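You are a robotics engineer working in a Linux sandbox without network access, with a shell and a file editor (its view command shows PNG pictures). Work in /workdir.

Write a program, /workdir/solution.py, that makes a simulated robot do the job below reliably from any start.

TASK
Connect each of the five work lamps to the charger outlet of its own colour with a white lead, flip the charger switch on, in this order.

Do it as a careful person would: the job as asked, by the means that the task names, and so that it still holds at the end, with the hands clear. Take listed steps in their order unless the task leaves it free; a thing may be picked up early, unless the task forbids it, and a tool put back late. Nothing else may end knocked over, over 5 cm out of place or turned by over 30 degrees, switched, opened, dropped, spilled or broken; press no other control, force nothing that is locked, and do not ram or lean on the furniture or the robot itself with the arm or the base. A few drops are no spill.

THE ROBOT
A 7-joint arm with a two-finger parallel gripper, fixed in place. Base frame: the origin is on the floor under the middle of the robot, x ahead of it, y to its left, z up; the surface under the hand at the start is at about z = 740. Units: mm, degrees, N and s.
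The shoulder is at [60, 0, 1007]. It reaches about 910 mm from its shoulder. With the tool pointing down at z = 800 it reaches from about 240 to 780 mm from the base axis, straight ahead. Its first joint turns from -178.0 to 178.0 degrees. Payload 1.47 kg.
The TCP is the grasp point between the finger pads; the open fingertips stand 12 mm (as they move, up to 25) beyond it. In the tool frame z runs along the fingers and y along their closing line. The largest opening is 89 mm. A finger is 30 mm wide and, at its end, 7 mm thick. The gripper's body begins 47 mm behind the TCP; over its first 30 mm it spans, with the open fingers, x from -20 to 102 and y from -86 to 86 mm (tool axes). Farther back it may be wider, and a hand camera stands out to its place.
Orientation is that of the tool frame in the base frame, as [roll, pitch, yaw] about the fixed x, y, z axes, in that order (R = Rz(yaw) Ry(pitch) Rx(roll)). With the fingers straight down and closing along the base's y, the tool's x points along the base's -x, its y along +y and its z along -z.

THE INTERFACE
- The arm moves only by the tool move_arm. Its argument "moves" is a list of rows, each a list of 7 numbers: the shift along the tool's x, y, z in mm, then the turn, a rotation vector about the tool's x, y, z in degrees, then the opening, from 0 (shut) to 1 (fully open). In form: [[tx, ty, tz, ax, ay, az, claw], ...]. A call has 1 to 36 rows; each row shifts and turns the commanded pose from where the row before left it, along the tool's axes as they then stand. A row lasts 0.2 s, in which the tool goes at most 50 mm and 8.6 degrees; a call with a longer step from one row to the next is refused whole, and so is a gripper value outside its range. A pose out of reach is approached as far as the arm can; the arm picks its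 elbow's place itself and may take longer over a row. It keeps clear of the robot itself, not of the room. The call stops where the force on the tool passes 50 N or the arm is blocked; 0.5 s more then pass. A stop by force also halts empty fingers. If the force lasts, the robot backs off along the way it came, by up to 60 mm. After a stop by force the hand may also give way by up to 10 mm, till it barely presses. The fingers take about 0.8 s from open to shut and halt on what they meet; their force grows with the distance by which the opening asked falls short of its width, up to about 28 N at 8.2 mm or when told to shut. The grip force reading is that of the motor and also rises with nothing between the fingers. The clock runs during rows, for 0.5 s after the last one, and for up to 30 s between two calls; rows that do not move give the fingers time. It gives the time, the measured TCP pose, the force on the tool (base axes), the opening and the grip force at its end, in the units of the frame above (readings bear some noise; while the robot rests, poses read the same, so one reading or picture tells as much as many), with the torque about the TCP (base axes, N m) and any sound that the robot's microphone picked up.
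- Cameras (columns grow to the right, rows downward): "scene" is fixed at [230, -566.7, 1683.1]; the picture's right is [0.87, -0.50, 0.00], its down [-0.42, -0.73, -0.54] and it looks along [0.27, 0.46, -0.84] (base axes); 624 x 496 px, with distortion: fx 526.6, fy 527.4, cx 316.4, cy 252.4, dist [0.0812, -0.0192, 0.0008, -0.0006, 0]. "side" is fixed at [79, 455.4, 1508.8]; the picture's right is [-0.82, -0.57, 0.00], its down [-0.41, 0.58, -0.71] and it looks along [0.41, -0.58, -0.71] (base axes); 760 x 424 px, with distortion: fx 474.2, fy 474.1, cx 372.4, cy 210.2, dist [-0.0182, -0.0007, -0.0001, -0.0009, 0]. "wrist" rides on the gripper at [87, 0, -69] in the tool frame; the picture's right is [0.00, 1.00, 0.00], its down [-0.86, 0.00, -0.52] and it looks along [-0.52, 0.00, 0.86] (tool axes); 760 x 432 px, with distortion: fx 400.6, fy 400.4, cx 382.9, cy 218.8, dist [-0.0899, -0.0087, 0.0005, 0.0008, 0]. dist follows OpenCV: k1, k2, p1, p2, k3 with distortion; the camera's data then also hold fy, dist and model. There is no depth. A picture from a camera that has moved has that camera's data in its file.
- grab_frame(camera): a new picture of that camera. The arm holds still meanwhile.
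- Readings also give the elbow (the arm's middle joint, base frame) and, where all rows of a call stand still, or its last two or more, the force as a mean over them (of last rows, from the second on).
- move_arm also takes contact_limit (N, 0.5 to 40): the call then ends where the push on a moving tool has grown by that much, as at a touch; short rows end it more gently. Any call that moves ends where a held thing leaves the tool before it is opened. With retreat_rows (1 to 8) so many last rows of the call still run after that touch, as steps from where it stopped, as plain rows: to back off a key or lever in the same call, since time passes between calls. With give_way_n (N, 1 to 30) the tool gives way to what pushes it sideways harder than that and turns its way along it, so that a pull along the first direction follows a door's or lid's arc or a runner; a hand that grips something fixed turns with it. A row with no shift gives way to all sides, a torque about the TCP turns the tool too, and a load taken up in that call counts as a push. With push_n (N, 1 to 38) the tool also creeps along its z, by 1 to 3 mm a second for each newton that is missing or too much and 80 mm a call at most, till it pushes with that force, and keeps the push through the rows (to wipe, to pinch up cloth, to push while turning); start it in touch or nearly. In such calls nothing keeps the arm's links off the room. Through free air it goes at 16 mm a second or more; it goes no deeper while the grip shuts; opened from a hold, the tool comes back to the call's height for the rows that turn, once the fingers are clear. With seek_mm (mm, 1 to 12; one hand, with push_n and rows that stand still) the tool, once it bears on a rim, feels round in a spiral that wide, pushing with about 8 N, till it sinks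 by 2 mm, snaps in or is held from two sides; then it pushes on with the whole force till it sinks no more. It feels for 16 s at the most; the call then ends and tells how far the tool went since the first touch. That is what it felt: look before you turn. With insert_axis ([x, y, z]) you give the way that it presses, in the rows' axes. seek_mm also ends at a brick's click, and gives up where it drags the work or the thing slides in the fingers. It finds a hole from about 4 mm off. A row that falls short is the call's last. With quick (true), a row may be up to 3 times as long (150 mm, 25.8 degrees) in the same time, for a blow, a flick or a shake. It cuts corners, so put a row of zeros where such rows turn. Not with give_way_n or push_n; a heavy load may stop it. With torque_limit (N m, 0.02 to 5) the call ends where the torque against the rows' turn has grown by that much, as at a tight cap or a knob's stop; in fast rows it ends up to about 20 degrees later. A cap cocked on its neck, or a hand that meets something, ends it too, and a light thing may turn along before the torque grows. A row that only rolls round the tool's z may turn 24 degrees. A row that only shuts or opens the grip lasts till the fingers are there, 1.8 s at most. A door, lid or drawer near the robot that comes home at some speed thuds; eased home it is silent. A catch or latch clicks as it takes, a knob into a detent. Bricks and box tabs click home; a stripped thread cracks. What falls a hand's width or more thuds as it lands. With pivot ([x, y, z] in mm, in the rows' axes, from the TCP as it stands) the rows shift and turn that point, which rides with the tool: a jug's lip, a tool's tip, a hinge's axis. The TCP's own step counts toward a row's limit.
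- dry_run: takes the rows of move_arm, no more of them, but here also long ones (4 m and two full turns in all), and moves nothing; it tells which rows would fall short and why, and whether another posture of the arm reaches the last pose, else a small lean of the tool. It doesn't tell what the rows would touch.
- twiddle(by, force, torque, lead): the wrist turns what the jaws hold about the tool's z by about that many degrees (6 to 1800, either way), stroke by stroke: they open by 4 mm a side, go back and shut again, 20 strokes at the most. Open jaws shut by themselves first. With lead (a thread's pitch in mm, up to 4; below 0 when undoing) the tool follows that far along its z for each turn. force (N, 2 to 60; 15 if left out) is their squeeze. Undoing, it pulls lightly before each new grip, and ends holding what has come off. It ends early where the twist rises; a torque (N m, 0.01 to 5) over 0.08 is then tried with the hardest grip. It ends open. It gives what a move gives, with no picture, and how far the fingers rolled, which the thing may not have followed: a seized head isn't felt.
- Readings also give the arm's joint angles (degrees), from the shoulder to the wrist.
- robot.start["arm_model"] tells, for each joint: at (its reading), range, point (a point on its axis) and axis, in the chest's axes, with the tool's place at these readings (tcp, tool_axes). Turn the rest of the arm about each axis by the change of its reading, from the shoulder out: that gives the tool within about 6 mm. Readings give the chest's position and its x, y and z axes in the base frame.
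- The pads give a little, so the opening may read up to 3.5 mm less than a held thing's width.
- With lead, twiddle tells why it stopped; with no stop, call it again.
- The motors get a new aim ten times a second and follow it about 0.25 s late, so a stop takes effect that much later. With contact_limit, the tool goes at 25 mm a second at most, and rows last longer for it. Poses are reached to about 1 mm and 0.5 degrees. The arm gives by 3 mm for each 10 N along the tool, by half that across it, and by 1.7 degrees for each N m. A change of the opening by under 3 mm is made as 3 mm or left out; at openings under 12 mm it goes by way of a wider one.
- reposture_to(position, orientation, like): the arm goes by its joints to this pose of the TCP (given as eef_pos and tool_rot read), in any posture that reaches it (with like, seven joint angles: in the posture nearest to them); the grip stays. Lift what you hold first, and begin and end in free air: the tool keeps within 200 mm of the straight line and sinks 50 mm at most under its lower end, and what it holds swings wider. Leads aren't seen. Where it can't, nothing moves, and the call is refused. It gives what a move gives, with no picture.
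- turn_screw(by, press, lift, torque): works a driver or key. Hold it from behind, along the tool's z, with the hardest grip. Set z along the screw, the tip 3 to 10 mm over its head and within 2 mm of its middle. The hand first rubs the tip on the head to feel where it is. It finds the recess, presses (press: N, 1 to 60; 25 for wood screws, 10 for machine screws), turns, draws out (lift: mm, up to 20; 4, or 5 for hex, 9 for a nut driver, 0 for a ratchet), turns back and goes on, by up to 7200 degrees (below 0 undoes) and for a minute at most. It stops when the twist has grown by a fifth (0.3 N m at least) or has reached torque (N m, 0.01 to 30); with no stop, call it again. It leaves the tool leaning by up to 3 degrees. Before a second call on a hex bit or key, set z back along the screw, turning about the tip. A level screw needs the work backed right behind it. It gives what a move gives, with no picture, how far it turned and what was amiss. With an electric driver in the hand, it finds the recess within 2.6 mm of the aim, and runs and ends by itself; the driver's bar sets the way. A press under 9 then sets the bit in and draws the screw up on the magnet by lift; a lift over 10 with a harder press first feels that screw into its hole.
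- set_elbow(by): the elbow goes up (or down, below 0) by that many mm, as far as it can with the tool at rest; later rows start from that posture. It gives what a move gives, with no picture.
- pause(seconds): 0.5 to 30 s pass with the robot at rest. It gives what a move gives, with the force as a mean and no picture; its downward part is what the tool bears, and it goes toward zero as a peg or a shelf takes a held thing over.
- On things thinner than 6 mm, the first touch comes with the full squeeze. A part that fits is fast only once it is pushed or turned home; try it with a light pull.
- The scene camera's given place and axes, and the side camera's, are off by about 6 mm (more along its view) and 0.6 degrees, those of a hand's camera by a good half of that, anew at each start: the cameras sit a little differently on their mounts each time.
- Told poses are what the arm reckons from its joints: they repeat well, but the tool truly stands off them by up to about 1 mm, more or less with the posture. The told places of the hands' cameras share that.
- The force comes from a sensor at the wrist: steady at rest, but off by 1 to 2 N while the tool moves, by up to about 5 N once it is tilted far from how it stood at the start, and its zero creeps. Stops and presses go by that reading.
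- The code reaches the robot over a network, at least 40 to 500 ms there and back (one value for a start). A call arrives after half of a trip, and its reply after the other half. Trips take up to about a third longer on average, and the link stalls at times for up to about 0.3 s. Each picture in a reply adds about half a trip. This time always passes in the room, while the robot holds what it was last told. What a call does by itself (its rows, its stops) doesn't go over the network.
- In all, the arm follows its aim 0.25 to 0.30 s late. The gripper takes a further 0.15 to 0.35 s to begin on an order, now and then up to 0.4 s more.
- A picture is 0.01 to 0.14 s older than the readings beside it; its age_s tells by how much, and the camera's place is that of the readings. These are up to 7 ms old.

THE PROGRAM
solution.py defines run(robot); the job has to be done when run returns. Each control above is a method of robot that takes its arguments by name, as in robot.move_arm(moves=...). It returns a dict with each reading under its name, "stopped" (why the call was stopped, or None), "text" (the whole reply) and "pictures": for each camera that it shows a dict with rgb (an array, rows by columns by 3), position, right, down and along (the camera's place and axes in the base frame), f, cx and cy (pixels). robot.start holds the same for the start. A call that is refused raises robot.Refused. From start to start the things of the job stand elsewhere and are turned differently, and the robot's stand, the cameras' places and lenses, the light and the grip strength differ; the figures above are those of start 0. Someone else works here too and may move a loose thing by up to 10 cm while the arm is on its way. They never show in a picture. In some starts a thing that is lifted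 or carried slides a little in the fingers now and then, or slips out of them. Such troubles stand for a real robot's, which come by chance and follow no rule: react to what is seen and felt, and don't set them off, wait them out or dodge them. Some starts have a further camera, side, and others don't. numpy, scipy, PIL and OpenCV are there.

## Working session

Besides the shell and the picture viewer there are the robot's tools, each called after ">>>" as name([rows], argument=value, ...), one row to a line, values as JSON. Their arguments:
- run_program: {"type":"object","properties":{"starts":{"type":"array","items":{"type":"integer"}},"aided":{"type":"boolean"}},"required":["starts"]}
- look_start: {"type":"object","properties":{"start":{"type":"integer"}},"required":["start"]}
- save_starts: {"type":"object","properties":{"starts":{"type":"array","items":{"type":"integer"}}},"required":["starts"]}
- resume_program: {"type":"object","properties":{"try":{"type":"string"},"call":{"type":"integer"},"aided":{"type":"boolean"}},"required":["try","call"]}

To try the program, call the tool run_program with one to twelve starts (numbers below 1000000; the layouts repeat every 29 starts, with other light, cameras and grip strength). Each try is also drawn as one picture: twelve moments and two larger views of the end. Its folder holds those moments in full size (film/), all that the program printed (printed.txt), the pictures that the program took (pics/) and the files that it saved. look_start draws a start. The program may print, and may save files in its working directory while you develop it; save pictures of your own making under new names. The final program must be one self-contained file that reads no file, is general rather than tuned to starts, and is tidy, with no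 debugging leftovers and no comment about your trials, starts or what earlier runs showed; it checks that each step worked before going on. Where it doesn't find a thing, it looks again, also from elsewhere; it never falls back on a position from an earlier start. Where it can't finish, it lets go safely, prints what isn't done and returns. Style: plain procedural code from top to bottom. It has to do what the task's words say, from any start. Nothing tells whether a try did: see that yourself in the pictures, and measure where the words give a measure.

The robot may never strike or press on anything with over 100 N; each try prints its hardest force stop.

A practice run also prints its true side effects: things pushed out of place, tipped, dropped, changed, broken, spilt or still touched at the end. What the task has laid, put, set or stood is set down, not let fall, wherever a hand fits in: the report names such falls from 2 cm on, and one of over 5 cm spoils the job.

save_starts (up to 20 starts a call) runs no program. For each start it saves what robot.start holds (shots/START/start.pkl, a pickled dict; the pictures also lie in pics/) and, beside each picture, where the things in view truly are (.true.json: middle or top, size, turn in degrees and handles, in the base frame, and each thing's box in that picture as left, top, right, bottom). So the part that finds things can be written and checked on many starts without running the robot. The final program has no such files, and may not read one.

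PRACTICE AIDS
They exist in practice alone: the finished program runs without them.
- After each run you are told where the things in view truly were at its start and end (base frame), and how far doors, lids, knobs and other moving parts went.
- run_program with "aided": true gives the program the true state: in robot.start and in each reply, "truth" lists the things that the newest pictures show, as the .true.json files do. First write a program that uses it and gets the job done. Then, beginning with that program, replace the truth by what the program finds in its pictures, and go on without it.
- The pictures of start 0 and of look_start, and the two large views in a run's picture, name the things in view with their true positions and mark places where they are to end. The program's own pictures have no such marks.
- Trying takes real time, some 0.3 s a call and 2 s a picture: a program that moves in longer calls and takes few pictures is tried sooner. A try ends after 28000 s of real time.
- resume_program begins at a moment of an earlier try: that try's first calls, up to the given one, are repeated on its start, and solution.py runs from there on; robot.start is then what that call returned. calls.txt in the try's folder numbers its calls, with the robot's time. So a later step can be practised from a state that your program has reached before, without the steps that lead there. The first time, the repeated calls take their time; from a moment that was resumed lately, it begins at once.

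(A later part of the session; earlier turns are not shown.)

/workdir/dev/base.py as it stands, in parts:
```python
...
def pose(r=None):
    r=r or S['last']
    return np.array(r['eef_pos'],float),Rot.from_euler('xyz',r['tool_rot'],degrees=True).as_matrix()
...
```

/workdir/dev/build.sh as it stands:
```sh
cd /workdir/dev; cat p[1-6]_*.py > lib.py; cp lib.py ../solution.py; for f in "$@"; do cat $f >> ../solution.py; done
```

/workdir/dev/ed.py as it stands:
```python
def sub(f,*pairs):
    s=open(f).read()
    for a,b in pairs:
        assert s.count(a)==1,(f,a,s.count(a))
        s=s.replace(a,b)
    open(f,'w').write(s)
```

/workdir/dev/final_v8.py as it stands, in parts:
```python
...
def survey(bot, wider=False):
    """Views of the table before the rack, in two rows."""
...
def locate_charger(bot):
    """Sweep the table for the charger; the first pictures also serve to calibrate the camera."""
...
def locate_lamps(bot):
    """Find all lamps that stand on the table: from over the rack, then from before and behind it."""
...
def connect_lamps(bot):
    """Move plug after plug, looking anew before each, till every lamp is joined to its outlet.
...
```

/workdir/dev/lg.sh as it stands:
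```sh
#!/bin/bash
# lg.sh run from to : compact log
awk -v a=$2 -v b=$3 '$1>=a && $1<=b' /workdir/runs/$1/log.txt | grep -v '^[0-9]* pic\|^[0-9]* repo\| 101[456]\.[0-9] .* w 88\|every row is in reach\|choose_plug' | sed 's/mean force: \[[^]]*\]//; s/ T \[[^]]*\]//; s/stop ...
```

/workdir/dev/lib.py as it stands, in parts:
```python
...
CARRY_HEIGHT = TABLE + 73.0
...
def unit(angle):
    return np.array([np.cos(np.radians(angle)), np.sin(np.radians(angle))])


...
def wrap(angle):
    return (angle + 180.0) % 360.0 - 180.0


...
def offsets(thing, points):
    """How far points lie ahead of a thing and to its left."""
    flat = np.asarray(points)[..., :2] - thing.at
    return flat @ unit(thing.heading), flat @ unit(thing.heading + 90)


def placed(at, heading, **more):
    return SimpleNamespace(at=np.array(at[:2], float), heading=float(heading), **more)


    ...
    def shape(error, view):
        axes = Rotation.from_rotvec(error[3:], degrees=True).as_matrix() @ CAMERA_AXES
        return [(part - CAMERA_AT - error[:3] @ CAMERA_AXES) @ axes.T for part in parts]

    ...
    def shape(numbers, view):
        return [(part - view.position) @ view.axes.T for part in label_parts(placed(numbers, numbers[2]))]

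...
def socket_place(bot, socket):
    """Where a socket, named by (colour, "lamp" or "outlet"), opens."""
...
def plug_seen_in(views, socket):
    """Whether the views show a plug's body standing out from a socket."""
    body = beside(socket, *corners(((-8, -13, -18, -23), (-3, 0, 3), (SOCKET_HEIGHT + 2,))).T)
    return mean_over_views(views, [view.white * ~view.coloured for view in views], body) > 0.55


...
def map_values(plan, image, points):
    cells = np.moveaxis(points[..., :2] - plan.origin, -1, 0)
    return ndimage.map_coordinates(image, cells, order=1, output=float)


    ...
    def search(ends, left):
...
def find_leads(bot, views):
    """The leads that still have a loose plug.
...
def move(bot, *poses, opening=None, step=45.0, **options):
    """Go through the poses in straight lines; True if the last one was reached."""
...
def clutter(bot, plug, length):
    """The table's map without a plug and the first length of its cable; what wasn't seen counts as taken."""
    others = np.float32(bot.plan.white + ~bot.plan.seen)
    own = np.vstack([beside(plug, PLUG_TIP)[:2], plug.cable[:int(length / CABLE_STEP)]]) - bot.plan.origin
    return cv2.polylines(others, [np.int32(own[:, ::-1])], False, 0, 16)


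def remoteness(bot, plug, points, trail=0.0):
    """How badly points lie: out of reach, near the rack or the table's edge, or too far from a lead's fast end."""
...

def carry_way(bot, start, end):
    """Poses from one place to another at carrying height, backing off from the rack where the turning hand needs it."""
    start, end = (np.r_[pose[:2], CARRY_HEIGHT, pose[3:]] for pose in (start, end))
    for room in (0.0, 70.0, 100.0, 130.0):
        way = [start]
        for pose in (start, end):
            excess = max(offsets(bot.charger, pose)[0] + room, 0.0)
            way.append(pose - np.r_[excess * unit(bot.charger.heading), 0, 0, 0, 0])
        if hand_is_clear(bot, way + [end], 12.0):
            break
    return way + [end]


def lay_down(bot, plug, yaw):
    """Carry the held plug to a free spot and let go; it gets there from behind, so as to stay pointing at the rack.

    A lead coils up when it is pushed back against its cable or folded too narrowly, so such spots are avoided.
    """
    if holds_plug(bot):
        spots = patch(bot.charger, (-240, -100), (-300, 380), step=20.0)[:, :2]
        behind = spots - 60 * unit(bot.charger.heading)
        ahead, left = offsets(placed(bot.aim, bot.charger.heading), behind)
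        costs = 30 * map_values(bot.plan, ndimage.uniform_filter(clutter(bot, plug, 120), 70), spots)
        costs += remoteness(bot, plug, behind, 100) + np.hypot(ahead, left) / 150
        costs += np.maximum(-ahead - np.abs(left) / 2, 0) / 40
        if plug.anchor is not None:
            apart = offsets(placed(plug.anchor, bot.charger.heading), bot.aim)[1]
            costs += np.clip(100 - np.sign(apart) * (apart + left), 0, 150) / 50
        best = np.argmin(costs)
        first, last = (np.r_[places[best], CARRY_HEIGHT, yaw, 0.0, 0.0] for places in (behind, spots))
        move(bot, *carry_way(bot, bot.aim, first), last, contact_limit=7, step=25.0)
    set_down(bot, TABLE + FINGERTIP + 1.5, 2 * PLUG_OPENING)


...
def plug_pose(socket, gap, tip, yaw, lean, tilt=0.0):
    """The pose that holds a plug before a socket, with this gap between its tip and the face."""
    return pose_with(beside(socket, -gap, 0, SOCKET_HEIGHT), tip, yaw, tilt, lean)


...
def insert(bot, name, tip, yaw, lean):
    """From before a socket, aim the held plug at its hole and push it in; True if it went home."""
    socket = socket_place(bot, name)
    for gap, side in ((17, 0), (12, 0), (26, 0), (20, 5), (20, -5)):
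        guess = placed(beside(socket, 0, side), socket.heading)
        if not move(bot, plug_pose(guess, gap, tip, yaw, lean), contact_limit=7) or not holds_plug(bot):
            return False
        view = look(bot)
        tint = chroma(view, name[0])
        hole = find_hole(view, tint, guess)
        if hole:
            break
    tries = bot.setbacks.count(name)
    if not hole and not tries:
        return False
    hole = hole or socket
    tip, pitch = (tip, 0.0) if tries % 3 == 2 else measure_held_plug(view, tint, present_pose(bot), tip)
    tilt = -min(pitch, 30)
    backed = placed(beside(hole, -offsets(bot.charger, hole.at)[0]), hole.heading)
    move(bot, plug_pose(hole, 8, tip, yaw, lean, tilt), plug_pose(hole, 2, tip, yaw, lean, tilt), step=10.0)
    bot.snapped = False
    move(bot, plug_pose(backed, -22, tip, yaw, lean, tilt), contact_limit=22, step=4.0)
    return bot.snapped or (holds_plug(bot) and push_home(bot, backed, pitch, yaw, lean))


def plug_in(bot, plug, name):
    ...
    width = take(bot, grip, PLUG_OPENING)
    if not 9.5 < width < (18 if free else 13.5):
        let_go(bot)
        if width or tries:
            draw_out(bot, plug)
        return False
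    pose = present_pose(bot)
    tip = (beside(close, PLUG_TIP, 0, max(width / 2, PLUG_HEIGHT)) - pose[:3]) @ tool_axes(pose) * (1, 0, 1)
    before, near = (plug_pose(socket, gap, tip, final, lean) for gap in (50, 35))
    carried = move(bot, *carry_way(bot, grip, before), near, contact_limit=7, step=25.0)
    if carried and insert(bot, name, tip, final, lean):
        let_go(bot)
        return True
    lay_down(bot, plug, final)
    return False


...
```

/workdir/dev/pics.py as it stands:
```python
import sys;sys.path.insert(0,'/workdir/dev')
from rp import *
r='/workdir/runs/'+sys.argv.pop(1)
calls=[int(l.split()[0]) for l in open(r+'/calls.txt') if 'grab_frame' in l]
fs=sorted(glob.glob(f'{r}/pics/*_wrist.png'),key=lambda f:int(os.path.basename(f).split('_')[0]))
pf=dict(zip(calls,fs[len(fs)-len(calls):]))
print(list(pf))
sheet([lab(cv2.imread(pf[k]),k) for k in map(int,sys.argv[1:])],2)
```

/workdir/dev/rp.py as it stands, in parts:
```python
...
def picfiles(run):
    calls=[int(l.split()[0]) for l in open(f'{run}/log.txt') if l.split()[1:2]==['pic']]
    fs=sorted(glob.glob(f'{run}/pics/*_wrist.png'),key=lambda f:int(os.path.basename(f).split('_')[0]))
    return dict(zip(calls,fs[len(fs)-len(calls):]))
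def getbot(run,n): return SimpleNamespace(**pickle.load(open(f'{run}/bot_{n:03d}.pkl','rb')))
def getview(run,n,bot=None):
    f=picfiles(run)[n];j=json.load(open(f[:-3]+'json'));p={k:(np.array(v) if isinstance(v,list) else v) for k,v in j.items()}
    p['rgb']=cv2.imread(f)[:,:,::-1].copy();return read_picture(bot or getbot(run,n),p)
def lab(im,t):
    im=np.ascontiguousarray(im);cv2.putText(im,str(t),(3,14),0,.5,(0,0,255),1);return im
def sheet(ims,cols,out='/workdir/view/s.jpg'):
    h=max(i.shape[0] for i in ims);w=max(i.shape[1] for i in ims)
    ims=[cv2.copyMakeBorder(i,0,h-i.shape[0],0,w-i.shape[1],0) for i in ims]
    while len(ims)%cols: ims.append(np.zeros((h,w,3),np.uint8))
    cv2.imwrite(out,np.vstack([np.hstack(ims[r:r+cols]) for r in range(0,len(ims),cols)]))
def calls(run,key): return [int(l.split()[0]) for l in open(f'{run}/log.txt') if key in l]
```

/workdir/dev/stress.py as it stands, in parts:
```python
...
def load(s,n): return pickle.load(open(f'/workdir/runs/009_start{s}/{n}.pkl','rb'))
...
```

```bash
cd /workdir; cat > dev/lb.py <<'E'
import re,glob,sys,numpy as np
for f in sorted(glob.glob('/workdir/runs/0[23]*/log.txt')):
    run=f.split('/')[3]
    if int(run[:3])<22: continue
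    L=[l for l in open(f)]
    for i,l in enumerate(L):
        if ' lay_better ' not in l: continue
        j=i
        while j>0 and 'find_leads' not in L[j]: j-=1
        seg=L[j:i+1]
        fa=[re.search(r'-> <([-\d.]+) ([-\d.]+) h([-\d.]+)',s) for s in seg if 'find_again' in s]
        fa=[m for m in fa if m]
        kinds=[k for s in seg for k in ('lay_down','draw_out') if ' '+k+' ' in s]
        tk=[n for n,s in enumerate(seg) if ' take ' in s]
        ahead=None
        if fa and tk and kinds[:1]==['lay_down']:
            x,y,h=map(float,fa[-1].groups())
            p=re.search(r't\d+ \[ *([-\d.]+) +([-\d.]+) +([-\d.]+)',seg[tk[0]-1])
            ahead=round((float(p[1])-x)*np.cos(np.radians(h))+(float(p[2])-y)*np.sin(np.radians(h))), round(float(p[3])-766)
        stops=sum('stopped in row' in s for s in seg[tk[0]:]) if tk else 0
        free=[s.split()[-1] for s in seg if 'plug_is_free' in s]
        nxt=next((s for s in L[i+2:] if ' plug_in ' in s),'').split()[-1:]
        print(run,l.split()[0],kinds,ahead,'free',free,'stops',stops,'next',nxt)
E
python dev/lb.py > /tmp/lb.txt; wc -l /tmp/lb.txt; grep "\['lay_down'\]" /tmp/lb.txt | grep "free \['False'\]"; echo; grep -c "\['lay_down'\]" /tmp/lb.txt; echo draw; grep "\['draw_out'\]" /tmp/lb.txt | awk '{print $(NF-2), $NF}' | sort | uniq -c
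```

```text
207 /tmp/lb.txt
022_start141 257 ['lay_down'] (-10, 0) free ['False'] stops 1 next ['False']
026_start146 238 ['lay_down'] (-20, 0) free ['False'] stops 0 next ['True']
026_start146 291 ['lay_down'] (-9, 1) free ['False'] stops 0 next ['True']
026_start152 296 ['lay_down'] (21, 1) free ['False'] stops 0 next ['True']
026_start153 295 ['lay_down'] (-20, 0) free ['False'] stops 0 next ['True']
026_start157 267 ['lay_down'] (20, 1) free ['False'] stops 0 next ['True']
026_start158 288 ['lay_down'] (0, 0) free ['False'] stops 0 next ['True']
026_start161 93 ['lay_down'] (-20, 0) free ['False'] stops 0 next ['True']
026_start163 251 ['lay_down'] (10, 0) free ['False'] stops 0 next ['True']
026_start163 331 ['lay_down'] (20, 1) free ['False'] stops 0 next ['True']
026_start164 250 ['lay_down'] (-10, 0) free ['False'] stops 0 next ['True']
026_start164 450 ['lay_down'] (20, 0) free ['False'] stops 0 next ['True']
026_start169 100 ['lay_down'] (11, 1) free ['False'] stops 0 next ['True']
026_start170 269 ['lay_down'] (10, 1) free ['False'] stops 0 next ['True']
026_start170 436 ['lay_down'] (-9, 0) free ['False'] stops 0 next ['True']
027_start798855 336 ['lay_down'] (-19, 0) free ['False'] stops 0 next ['True']
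033_start1004 304 ['lay_down'] (10, 0) free ['False'] stops 0 next ['True']
033_start1004 452 ['lay_down'] (0, 0) free ['False'] stops 0 next ['True']
033_start1013 296 ['lay_down'] (20, 0) free ['False'] stops 0 next ['False']
033_start1019 435 ['lay_down'] (0, 1) free ['False'] stops 0 next ['True']
033_start1034 423 ['lay_down'] (21, 0) free ['False'] stops 2 next ['True']
033_start1052 311 ['lay_down'] (-10, 0) free ['False'] stops 0 next ['True']
033_start1052 364 ['lay_down'] (-20, 1) free ['False'] stops 1 next ['True']
034_start166675 303 ['lay_down'] (20, 1) free ['False'] stops 0 next ['True']
034_start192331 90 ['lay_down'] (20, 0) free ['False'] stops 0 next ['True']
034_start644456 251 ['lay_down'] (10, 0) free ['False'] stops 0 next ['True']
034_start723989 273 ['lay_down'] (9, 0) free ['False'] stops 2 next ['True']
034_start779399 100 ['lay_down'] (10, 1) free ['False'] stops 0 next ['True']
034_start853164 117 ['lay_down'] (-20, 0) free ['False'] stops 0 next ['True']
034_start853164 294 ['lay_down'] (1, 1) free ['False'] stops 0 next ['True']
035_start315719 60 ['lay_down'] (-20, 0) free ['False'] stops 0 next ['True']
035_start315719 322 ['lay_down'] (20, 0) free ['False'] stops 0 next ['True']
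035_start315719 377 ['lay_down'] (-20, 0) free ['False'] stops 0 next ['True']
036_start201334 93 ['lay_down'] (-20, 0) free ['False'] stops 0 next ['True']
036_start379956 303 ['lay_down'] (20, 1) free ['False'] stops 0 next ['False']
036_start379956 384 ['lay_down'] (10, 1) free ['False'] stops 1 next ['True']
036_start382830 266 ['lay_down'] (-20, 0) free ['False'] stops 0 next ['True']
036_start389924 430 ['lay_down'] (20, 0) free ['False'] stops 2 next ['True']
036_start877750 327 ['lay_down'] (10, 1) free ['False'] stops 0 next ['True']
036_start887737 323 ['lay_down'] (20, 1) free ['False'] stops 0 next ['True']
036_start888788 476 ['lay_down'] (-20, 0) free ['False'] stops 0 next ['True']
036_start888788 529 ['lay_down'] (0, 4) free ['False'] stops 1 next ['False']
036_start888788 553 ['lay_down'] (0, 0) free ['False'] stops 0 next ['True']

85
draw
     35 0 ['False']
     75 0 ['True']
      3 0 []
      3 1 ['False']
      3 1 ['True']
      2 1 []
      1 2 ['False']
```

```bash
cd /workdir; cat > dev/lb2.py <<'E'
import re,glob,sys,numpy as np
P=lambda s:np.array(re.search(r't\d+ \[([^\]]*)\]',s)[1].split(),float)
for f in sorted(glob.glob('/workdir/runs/0[23]*/log.txt')):
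    run=f.split('/')[3]
    if int(run[:3])<22: continue
    L=[l for l in open(f)]
    for i,l in enumerate(L):
        if ' lay_better ' not in l or ' lay_down ' not in L[i-1]: continue
        j=i
        while j>0 and 'find_leads' not in L[j]: j-=1
        seg=L[j:i+1]
        fa=[m for m in (re.search(r'-> <([-\d.]+) ([-\d.]+) h([-\d.]+)',s) for s in seg if 'find_again' in s) if m]
        tk=[n for n,s in enumerate(seg) if ' take ' in s][0]
        x,y,h=map(float,fa[-1].groups());u=np.array([np.cos(np.radians(h)),np.sin(np.radians(h))]);v=np.array([-u[1],u[0]])
        g=P(seg[tk-1]);e=P(seg[tk+1]);a=round((g[:2]-(x,y))@u)
        stops=sum('stopped in row' in s for s in seg[tk:])
        if a>5 or stops: print(run,l.split()[0],'grip',a,'head',h,'moved along/left',round((e-g)[:2]@u),round((e-g)[:2]@v),'dx dy',(e-g)[:2].round(),'stops',stops)
E
python dev/lb2.py
```

```text
022_start141 257 grip -10 head 99.0 moved along/left 82 27 dx dy [-39.  77.] stops 1
026_start152 296 grip 21 head 76.5 moved along/left 181 41 dx dy [  3. 185.] stops 0
026_start153 64 grip -10 head 102.0 moved along/left -18 126 dx dy [-119.  -44.] stops 1
026_start157 267 grip 20 head -37.5 moved along/left -50 90 dx dy [ 15. 102.] stops 0
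026_start158 35 grip 10 head 102.0 moved along/left 246 9 dx dy [-59. 238.] stops 0
026_start163 201 grip 10 head 97.5 moved along/left 152 16 dx dy [-36. 149.] stops 1
026_start163 251 grip 10 head 25.5 moved along/left -4 -48 dx dy [ 17. -45.] stops 0
026_start163 331 grip 20 head 67.5 moved along/left 134 47 dx dy [  8. 141.] stops 0
026_start164 108 grip 10 head -114.0 moved along/left 128 1 dx dy [ -51. -117.] stops 0
026_start164 450 grip 20 head 132.0 moved along/left 32 -105 dx dy [56. 94.] stops 0
026_start169 100 grip 11 head -120.0 moved along/left -84 28 dx dy [66. 59.] stops 0
026_start170 269 grip 10 head -7.5 moved along/left -26 -153 dx dy [ -45. -148.] stops 0
027_start340986 281 grip 10 head 117.0 moved along/left 154 -11 dx dy [-60. 143.] stops 0
027_start592209 146 grip 20 head 109.5 moved along/left 128 -9 dx dy [-34. 124.] stops 0
027_start798855 252 grip 20 head -84.0 moved along/left -272 15 dx dy [-13. 272.] stops 1
027_start798855 536 grip -20 head 28.5 moved along/left 46 -99 dx dy [ 87. -65.] stops 1
027_start798855 662 grip 0 head 63.0 moved along/left 10 -183 dx dy [168. -74.] stops 1
027_start798855 686 grip 0 head -40.5 moved along/left -15 73 dx dy [36. 65.] stops 1
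033_start1004 201 grip 10 head 97.5 moved along/left 152 16 dx dy [-36. 149.] stops 0
033_start1004 304 grip 10 head 13.5 moved along/left 28 178 dx dy [-14. 180.] stops 0
033_start1013 296 grip 20 head 48.0 moved along/left 25 -72 dx dy [ 70. -30.] stops 0
033_start1019 257 grip 11 head 117.0 moved along/left 243 -57 dx dy [-59. 243.] stops 0
033_start1019 334 grip 0 head -141.0 moved along/left -50 27 dx dy [56. 11.] stops 1
033_start1019 358 grip 0 head -96.0 moved along/left -42 37 dx dy [41. 38.] stops 1
033_start1034 93 grip 10 head -114.0 moved along/left 128 1 dx dy [ -51. -117.] stops 0
033_start1034 423 grip 21 head 75.0 moved along/left -34 4 dx dy [-13. -32.] stops 2
033_start1052 364 grip -20 head -40.5 moved along/left -40 90 dx dy [28. 94.] stops 1
034_start166675 303 grip 20 head -33.0 moved along/left -46 92 dx dy [ 12. 102.] stops 0
034_start192331 90 grip 20 head -60.0 moved along/left 35 61 dx dy [70. -0.] stops 0
034_start644456 201 grip 9 head 99.0 moved along/left 152 12 dx dy [-36. 148.] stops 0
034_start644456 251 grip 10 head 25.5 moved along/left 0 -50 dx dy [ 21. -46.] stops 0
034_start723989 273 grip 9 head 18.0 moved along/left -39 49 dx dy [-53.  35.] stops 2
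034_start779399 100 grip 10 head -120.0 moved along/left -87 24 dx dy [65. 63.] stops 0
034_start853164 35 grip 10 head 102.0 moved along/left 245 9 dx dy [-60. 238.] stops 0
035_start315719 322 grip 20 head 73.5 moved along/left 65 -31 dx dy [48. 54.] stops 0
036_start379956 303 grip 20 head 48.0 moved along/left 23 -73 dx dy [ 70. -31.] stops 0
036_start379956 384 grip 10 head -27.0 moved along/left -3 -10 dx dy [-7. -7.] stops 1
036_start389924 430 grip 20 head 75.0 moved along/left -31 3 dx dy [-11. -30.] stops 2
036_start877750 64 grip 10 head 94.5 moved along/left 67 30 dx dy [-36.  64.] stops 0
036_start877750 327 grip 10 head 75.0 moved along/left 107 47 dx dy [-18. 115.] stops 0
036_start887737 323 grip 20 head 67.5 moved along/left 36 -23 dx dy [35. 24.] stops 0
036_start888788 529 grip 0 head -87.0 moved along/left -131 3 dx dy [ -4. 131.] stops 1
036_start913968 291 grip 10 head 117.0 moved along/left 153 -12 dx dy [-59. 142.] stops 0
036_start933191 146 grip 20 head 109.5 moved along/left 127 -9 dx dy [-34. 123.] stops 0
```

```bash
cd /workdir/dev; mkdir -p old8; cp p[1-6]_*.py old8/; cp lib.py old8/lib_v8.py; python - <<'E'
from ed import sub
sub('p6_job.py',
('''        ahead, left = offsets(placed(bot.aim, bot.charger.heading), behind)
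        costs = 30 * map_values(bot.plan, ndimage.uniform_filter(clutter(bot, plug, 120), 70), spots)
        costs += remoteness(bot, plug, behind, 100) + np.hypot(ahead, left) / 150
        costs += np.maximum(-ahead - np.abs(left) / 2, 0) / 40
''','''        ahead, left = offsets(placed(bot.aim, bot.charger.heading), behind)
        along, across = offsets(placed(bot.aim, bot.charger.heading + bot.aim[3] - yaw), behind)
        costs = 30 * map_values(bot.plan, ndimage.uniform_filter(clutter(bot, plug, 120), 70), spots)
        costs += remoteness(bot, plug, behind, 100) + np.hypot(ahead, left) / 150
        costs += np.maximum(-ahead - np.abs(left) / 2, -along - np.abs(across) / 2).clip(0) / 40
'''),
('''    before, near = (plug_pose(socket, gap, tip, final, lean) for gap in (50, 35))
    carried = move(bot, *carry_way(bot, grip, before), near, contact_limit=7, step=25.0)
''','''    before, near = (plug_pose(socket, gap, tip, final, lean) for gap in (50, 17))
    carried = move(bot, *carry_way(bot, grip, before), carrying(near), contact_limit=7, step=25.0)
'''),
('''def carry_way(bot, start, end):
    """Poses from one place to another at carrying height, backing off from the rack where the turning hand needs it."""
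    start, end = (np.r_[pose[:2], CARRY_HEIGHT, pose[3:]] for pose in (start, end))
''','''def carrying(pose):
    return np.r_[pose[:2], CARRY_HEIGHT, pose[3:]]


def carry_way(bot, start, end):
    """Poses from one place to another at carrying height, backing off from the rack where the turning hand needs it."""
    start, end = carrying(start), carrying(end)
'''),
('''    """From before a socket, aim the held plug at its hole and push it in; True if it went home."""
''','''    """Lower the held plug before a socket, aim it at the hole and push it in; True if it went home.

    It comes down close to the face, so that a cable which hangs across there ends up under it and isn't pinched.
    """
'''))
E
bash build.sh dbg.py; cat > o22.py <<'E'
from rp import *
import importlib.util,lib
sp=importlib.util.spec_from_file_location('old','/workdir/dev/old8/lib_v8.py');old=importlib.util.module_from_spec(sp);sp.loader.exec_module(old)
P=lambda s:np.array(re.search(r't\d+ \[([^\]]*)\]',s)[1].split(),float)
ims=[]
for f in sorted(glob.glob('/workdir/runs/03[346]*/log.txt')):
    r=os.path.dirname(f);L=[l for l in open(f)]
    if not glob.glob(r+'/pics/*'): continue
    for i,l in enumerate(L):
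        if ' lay_better ' not in l or ' lay_down ' not in L[i-1]: continue
        j=i
        while 'find_leads' not in L[j]: j-=1
        seg=L[j:i+1];tk=[n for n,s in enumerate(seg) if ' take ' in s][0];g=P(seg[tk-1]);e=P(seg[tk+1])
        fa=[m for m in (re.search(r'-> <([-\d.]+) ([-\d.]+) h([-\d.]+)',s) for s in seg if 'find_again' in s) if m]
        h=float(fa[-1][3]);d=(e-g)[:2];al=d@unit(h);ac=d@unit(h+90)
        if al>-10: continue
        n=int(L[j].split()[0]);pf=picfiles(r);ks=[k for k in pf if k<=n][-6:]
        bot=getbot(r,n);views=[getview(r,k,bot) for k in ks]
        bot.plugged=[s for s in sorted(bot.pushed) if plug_seen_in(views,socket_place(bot,s))]
        find_leads(bot,views)
        plug=min(bot.plugs,key=lambda p:np.linalg.norm(p.at-g[:2]))
        g[3]=h if abs(wrap(g[3]-h))>5 else g[3]
        bot.aim=g;bot.opening=0;bot.reply={'width':12}
        res=[]
        for m in (old,lib):
            m.move=lambda bot,*p,**k:res.append(p[-2:]);m.set_down=lambda *a:None
            m.lay_down(bot,plug,bot.charger.heading)
        stops=sum('stopped in row' in s for s in seg[tk:])
        print(os.path.basename(r),n,'h',h,'stops',stops,[(p[0][:2]-g[:2]).round() for p in res],flush=True)
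        plan=bot.plan;im=cv2.cvtColor(np.uint8(plan.white*255),cv2.COLOR_GRAY2BGR);im=np.ascontiguousarray(im[::-1,::-1]);H,W=im.shape[:2]
        px=lambda q:(int(W-1-(q[1]-plan.origin[1])),int(H-1-(q[0]-plan.origin[0])))
        for p,c,t in zip(res,((0,0,255),(0,255,0)),(4,2)): cv2.polylines(im,[np.int32([px(g),px(p[0]),px(p[1])])],False,c,t)
        ims.append(lab(cv2.resize(im[50:500,130:-130],None,fx=.55,fy=.55,interpolation=cv2.INTER_AREA),os.path.basename(r)[9:]+' %d s%d'%(n,stops)))
sheet(ims,3)
E
time python o22.py
```

```text
036_start201334 82 h -97.5 stops 0 [array([-10.,  33.]), array([-30.,  33.])]
036_start389924 416 h 75.0 stops 2 [array([-44., -97.]), array([-4., 23.])]
036_start888788 465 h 60.0 stops 0 [array([ -35., -160.]), array([-76., 100.])]
036_start888788 518 h -87.0 stops 1 [array([-64., 130.]), array([-24.,  30.])]
036_start933191 53 h 63.0 stops 0 [array([ -96., -153.]), array([-96., -53.])]
real	0m10.762s
user	0m10.589s
sys	0m0.353s
```

View /workdir/view/s.jpg

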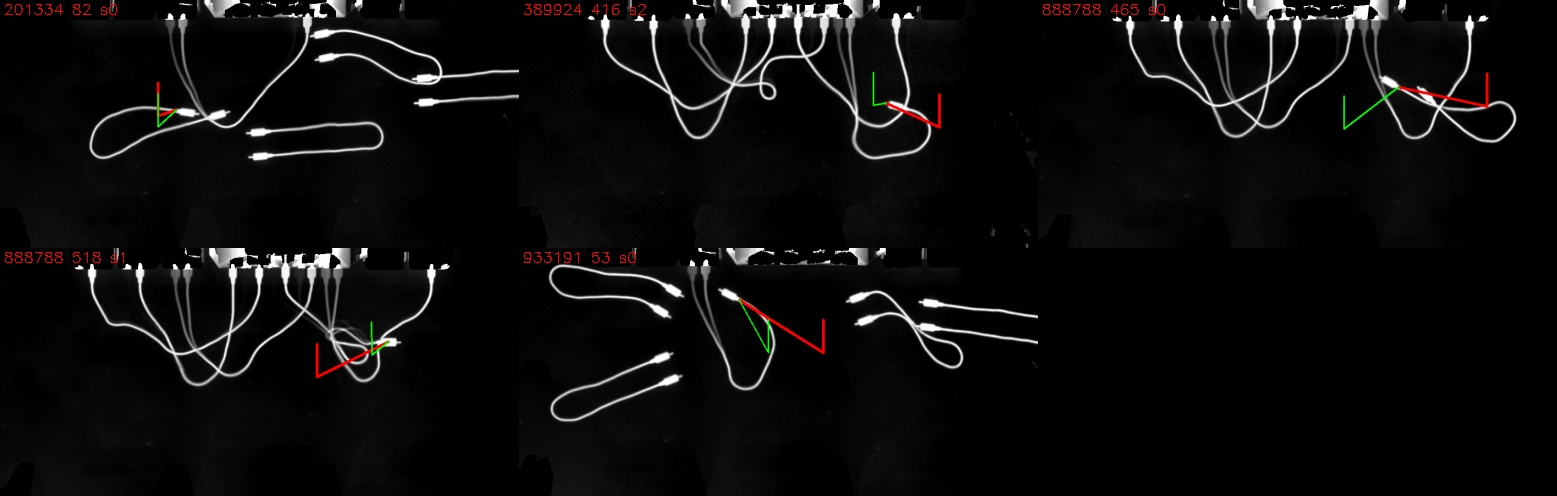

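```bash
cd /workdir/dev; cat > x8.py <<'E'

MOST_ROUNDS = 2
def do_job(bot):
    locate_charger(bot)
    locate_lamps(bot)
    bot.pushed = {("red", "lamp"), ("red", "outlet"), ("yellow", "lamp"), ("yellow", "outlet"), ("blue", "lamp")}
    connect_lamps(bot)
    survey(bot)
    return "test"
E
bash build.sh dbg.py x8.py
```

```text
(no output)
```

>>> resume_program(try="038_start386620", call=227, aided=false)

```text
start 386620: the program ran to its end; ended at 684 s after 82 calls; force stops 0; side effects: none; picture: runs/039_start386620/film.png
truly, at the start (base frame, mm): charging lead middle [407.0, 259.0, 742.0]; charging plug middle [445.0, 136.0, 746.0], turned -78.0 degrees; charging plug middle [484.0, 156.0, 746.0], turned -50.0 degrees; charging lead middle [661.0, 198.0, 742.0]; charging plug middle [636.0, 72.0, 746.0], turned -106.0 degrees; charging plug middle [680.0, 71.0, 746.0], turned -79.0 degrees; charging lead middle [598.0, -12.0, 742.0]; charging plug middle [550.0, 107.0, 746.0], turned -69.0 degrees; charging plug middle [593.0, 116.0, 746.0], turned -88.0 degrees; charging lead middle [528.0, -246.0, 742.0]; charging plug middle [441.0, -151.0, 746.0], turned -49.0 degrees; charging plug middle [478.0, -127.0, 746.0], turned -67.0 degrees; charging lead middle [605.0, -373.0, 742.0]; charging plug middle [632.0, -247.0, 746.0], turned -103.0 degrees; charging plug middle [673.0, -263.0, 746.0], turned -122.0 degrees; charger switch middle [789.0, -76.0, 818.0], slid to 0.0 (shut 0.0, open 14.0)
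truly, at the end (base frame, mm): charging lead middle [594.0, 164.0, 757.0]; charging plug middle [712.0, 73.0, 776.0], turned 28.0 degrees; charging plug middle [712.0, 251.0, 776.0], turned 110.0 degrees; charging lead middle [693.0, 213.0, 792.0]; charging plug middle [711.0, 29.0, 776.0], turned -99.0 degrees; charging plug middle [694.0, 329.0, 775.0], turned -88.0 degrees; charging lead middle [609.0, 83.0, 756.0]; charging plug middle [712.0, 171.0, 776.0], turned 14.0 degrees; charging plug middle [712.0, -58.0, 776.0], turned 89.0 degrees; charging lead middle [559.0, -262.0, 749.0]; charging plug middle [441.0, -151.0, 746.0], turned -9.0 degrees; charging plug middle [713.0, -200.0, 776.0], turned 162.0 degrees; charging lead middle [605.0, -373.0, 742.0]; charging plug middle [632.0, -247.0, 746.0], turned -103.0 degrees; charging plug middle [673.0, -263.0, 746.0], turned -122.0 degrees; charger switch middle [789.0, -76.0, 818.0], slid to 0.0 (shut 0.0, open 14.0)
truly, parts that move: charger switch slides from 0 (shut) to 14 (open) mm: 0 at the start, 0 to 0 on the way, 0 at the end
Not done: test
40:bO 69:pL real 482s r-56/173 o-100/-277 y32/330 b76/253 p-12/-197
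```

```bash
cd /workdir; bash dev/lg.sh 039_start386620 24 42 170; cat > /tmp/d.py <<'E'
import sys;sys.path.insert(0,'/workdir/dev')
from rp import *
r='/workdir/runs/039_start386620'
pf=picfiles(r);print(list(pf))
ks=list(pf)
near=[]
for k in ks:
    j=json.load(open(pf[k][:-3]+'json'));p=j['position']
    if abs(p[0]-614)<15 and abs(p[1]-27)<20: near.append(k)
hole=calls(r,'find_hole')[0]
sel=[near[0],hole,near[1]]
print(sel)
ims=[lab(cv2.imread(pf[k]),k) for k in sel]
z=cv2.imread(pf[near[1]])[60:168,260:450]
ims.append(lab(cv2.resize(z,None,fx=4,fy=4,interpolation=cv2.INTER_CUBIC),'zoom'))
sheet(ims,2)
E
python /tmp/d.py
```

```text
24 find_leads -> [L([<446.4 139.2 h-82.5 s0.95>] ('blue', 'lamp') t-94) L([<442.4 -148.3 h121.5 s0.96> <479.4 -124.8 h121.5 s0.96>] None t178) L([<673.4 -261.3 h67.5 s0.9
26 find_again [. <446.4 139.2 h-82.5 s0.95>] -> <446.4 137.7 h-82.5 s0.95>
26 plug_is_free True
28 move 4 t560 [445.2 142.8 831.4 97.4 -0.2 -0.1] F [-0.3, 0.0, -0.1] w 30.5 j3 -1 j7 -77 e 1298 
29 find_again [. <446.4 137.7 h-82.5 s0.95>] -> <444.9 135.7 h-82.5 s0.97>
31 move 2 t562 [444. 141.3 811.1 97.4 -0.2 0. ] F [-0.3, -0.1, 0.2] w 22.3 j3 -1 j7 -77 e 1295 
32 move 3 {'contact_limit': 4} t565 [443.9 141.4 765.7 97.4 -0.2 0. ] F [-0.6, -0.2, -0.3] w 22.3 j3 0 j7 -77 e 1284 
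33 move 2 t567 [444. 141.5 765.9 97.4 -0.2 -0.1] F [-0.4, -0.2, -0.3] w 12.0 j3 0 j7 -77 e 1284 
33 take -> 12.0
34 move 18 {'contact_limit': 7} t580 [679.1 75.9 813. 179.7 -0. -0. ] F [-0.4, -0.2, -0.4] w 12.0 j3 8 j7 -169 e 1200 
35 move 2 {'contact_limit': 7} t582 [678.9 75.9 795.3 179.7 0.1 0. ] F [-0.4, -0.1, 0.0] w 12.0 j3 8 j7 -169 e 1193 
36 find_hole [. <725.0 75.8 h-0.0>] -> <722.3 73.7 h-0.0>
36 measure_held_plug -> [[-28.8 0. 20. ] 0.0]
37 move 3 t585 [691.5 73.8 795.8 179.7 0.1 0. ] F [-0.3, -0.1, -0.2] w 12.0 j3 8 j7 -169 e 1184 
38 move 8 {'contact_limit': 22} t588 [707.4 73.5 795.9 179.9 0.9 0.1] F [-1.1, -0.1, -0.5] w 12.0 j3 8 j7 -170 e 1167 heard: snap | stopped in row 8: limit
38 insert [[blue outlet] [-28.8 0. 20. ] 180.0 -0.0] -> True
39 move 2 t589 [707.4 73.5 795.9 179.9 0.8 0.1] F [-0.6, -0.2, -0.2] w 22.1 j3 8 j7 -170 e 1167 
40 move 6 t592 [705.5 73.6 955.2 179.9 0.8 0.1] F [-0.6, -0.1, -0.4] w 22.1 j3 10 j7 -170 e 1200 
40 plug_in [<446.4 139.2 h-82.5 s0.95> [blue outlet]] -> True
[2, 4, 6, 8, 10, 12, 14, 16, 18, 20, 22, 24, 26, 29, 36, 43, 45, 47, 49, 51, 53, 55, 58, 65, 72, 74, 76, 78, 80, 82]
[16, 36, 45]
```

View /workdir/view/s.jpg

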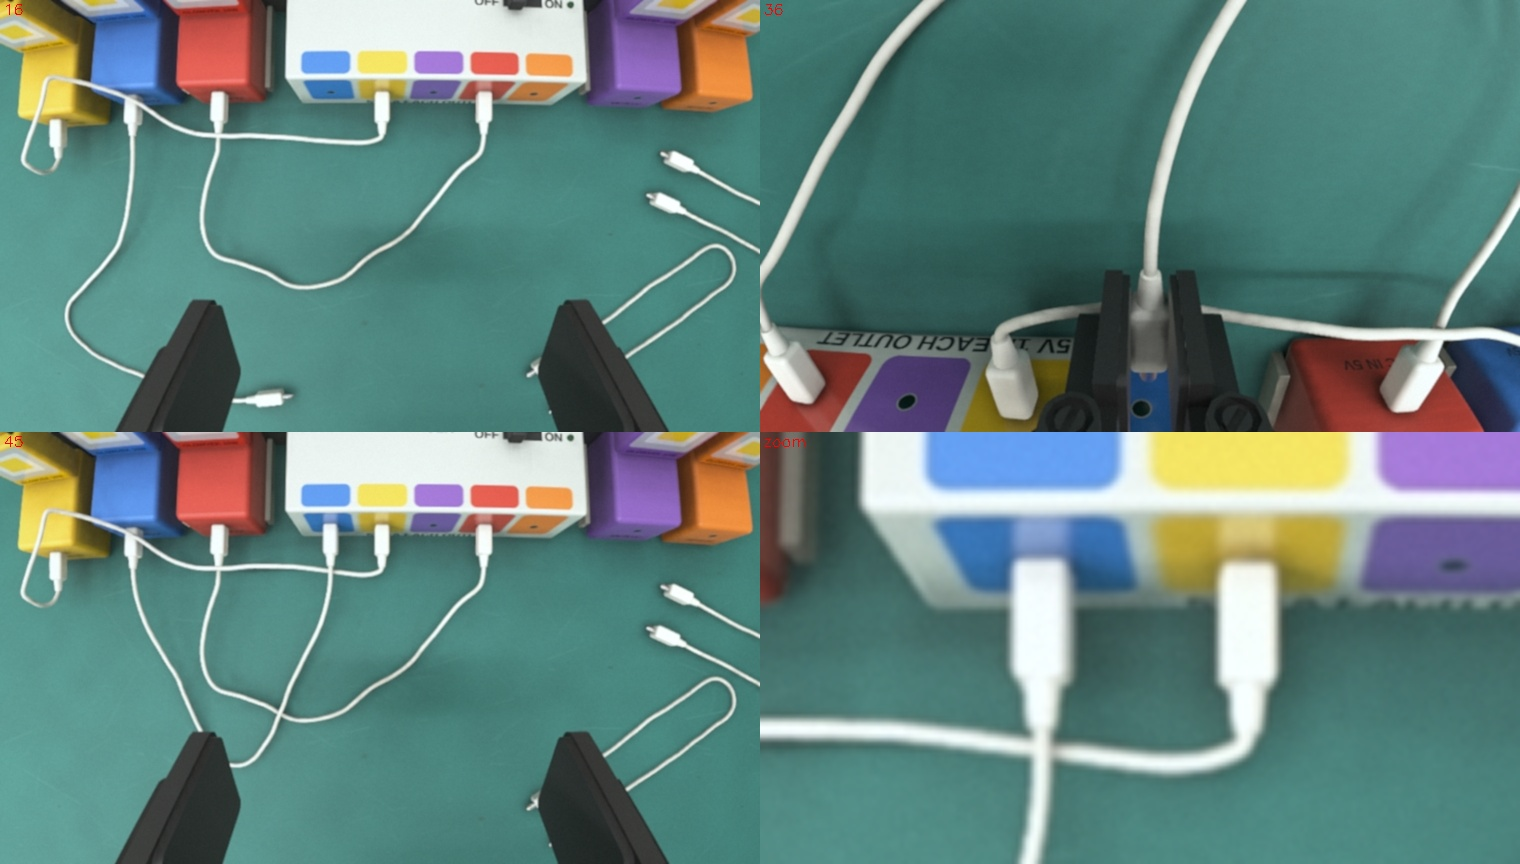

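```bash
cd /workdir; bash dev/build.sh dbg.py; grep -c 'return "test"' solution.py; awk 'length>120' dev/lib.py | wc -l; python - <<'E'
import random
print([n%29 for n in (888788,201334,933191,379956,723989,644456,1019,1052)])
random.seed(1551)
pick=lambda l: random.randrange(100,34000)*29+l
print([pick(l) for l in (19,19,21,21,25,16,0,4,18,8,27,11)])
E
```

```text
0
0
[25, 16, 0, 27, 4, 18, 4, 8]
[289990, 769012, 237328, 138032, 241914, 724639, 42282, 181660, 583005, 437763, 191514, 635778]
```

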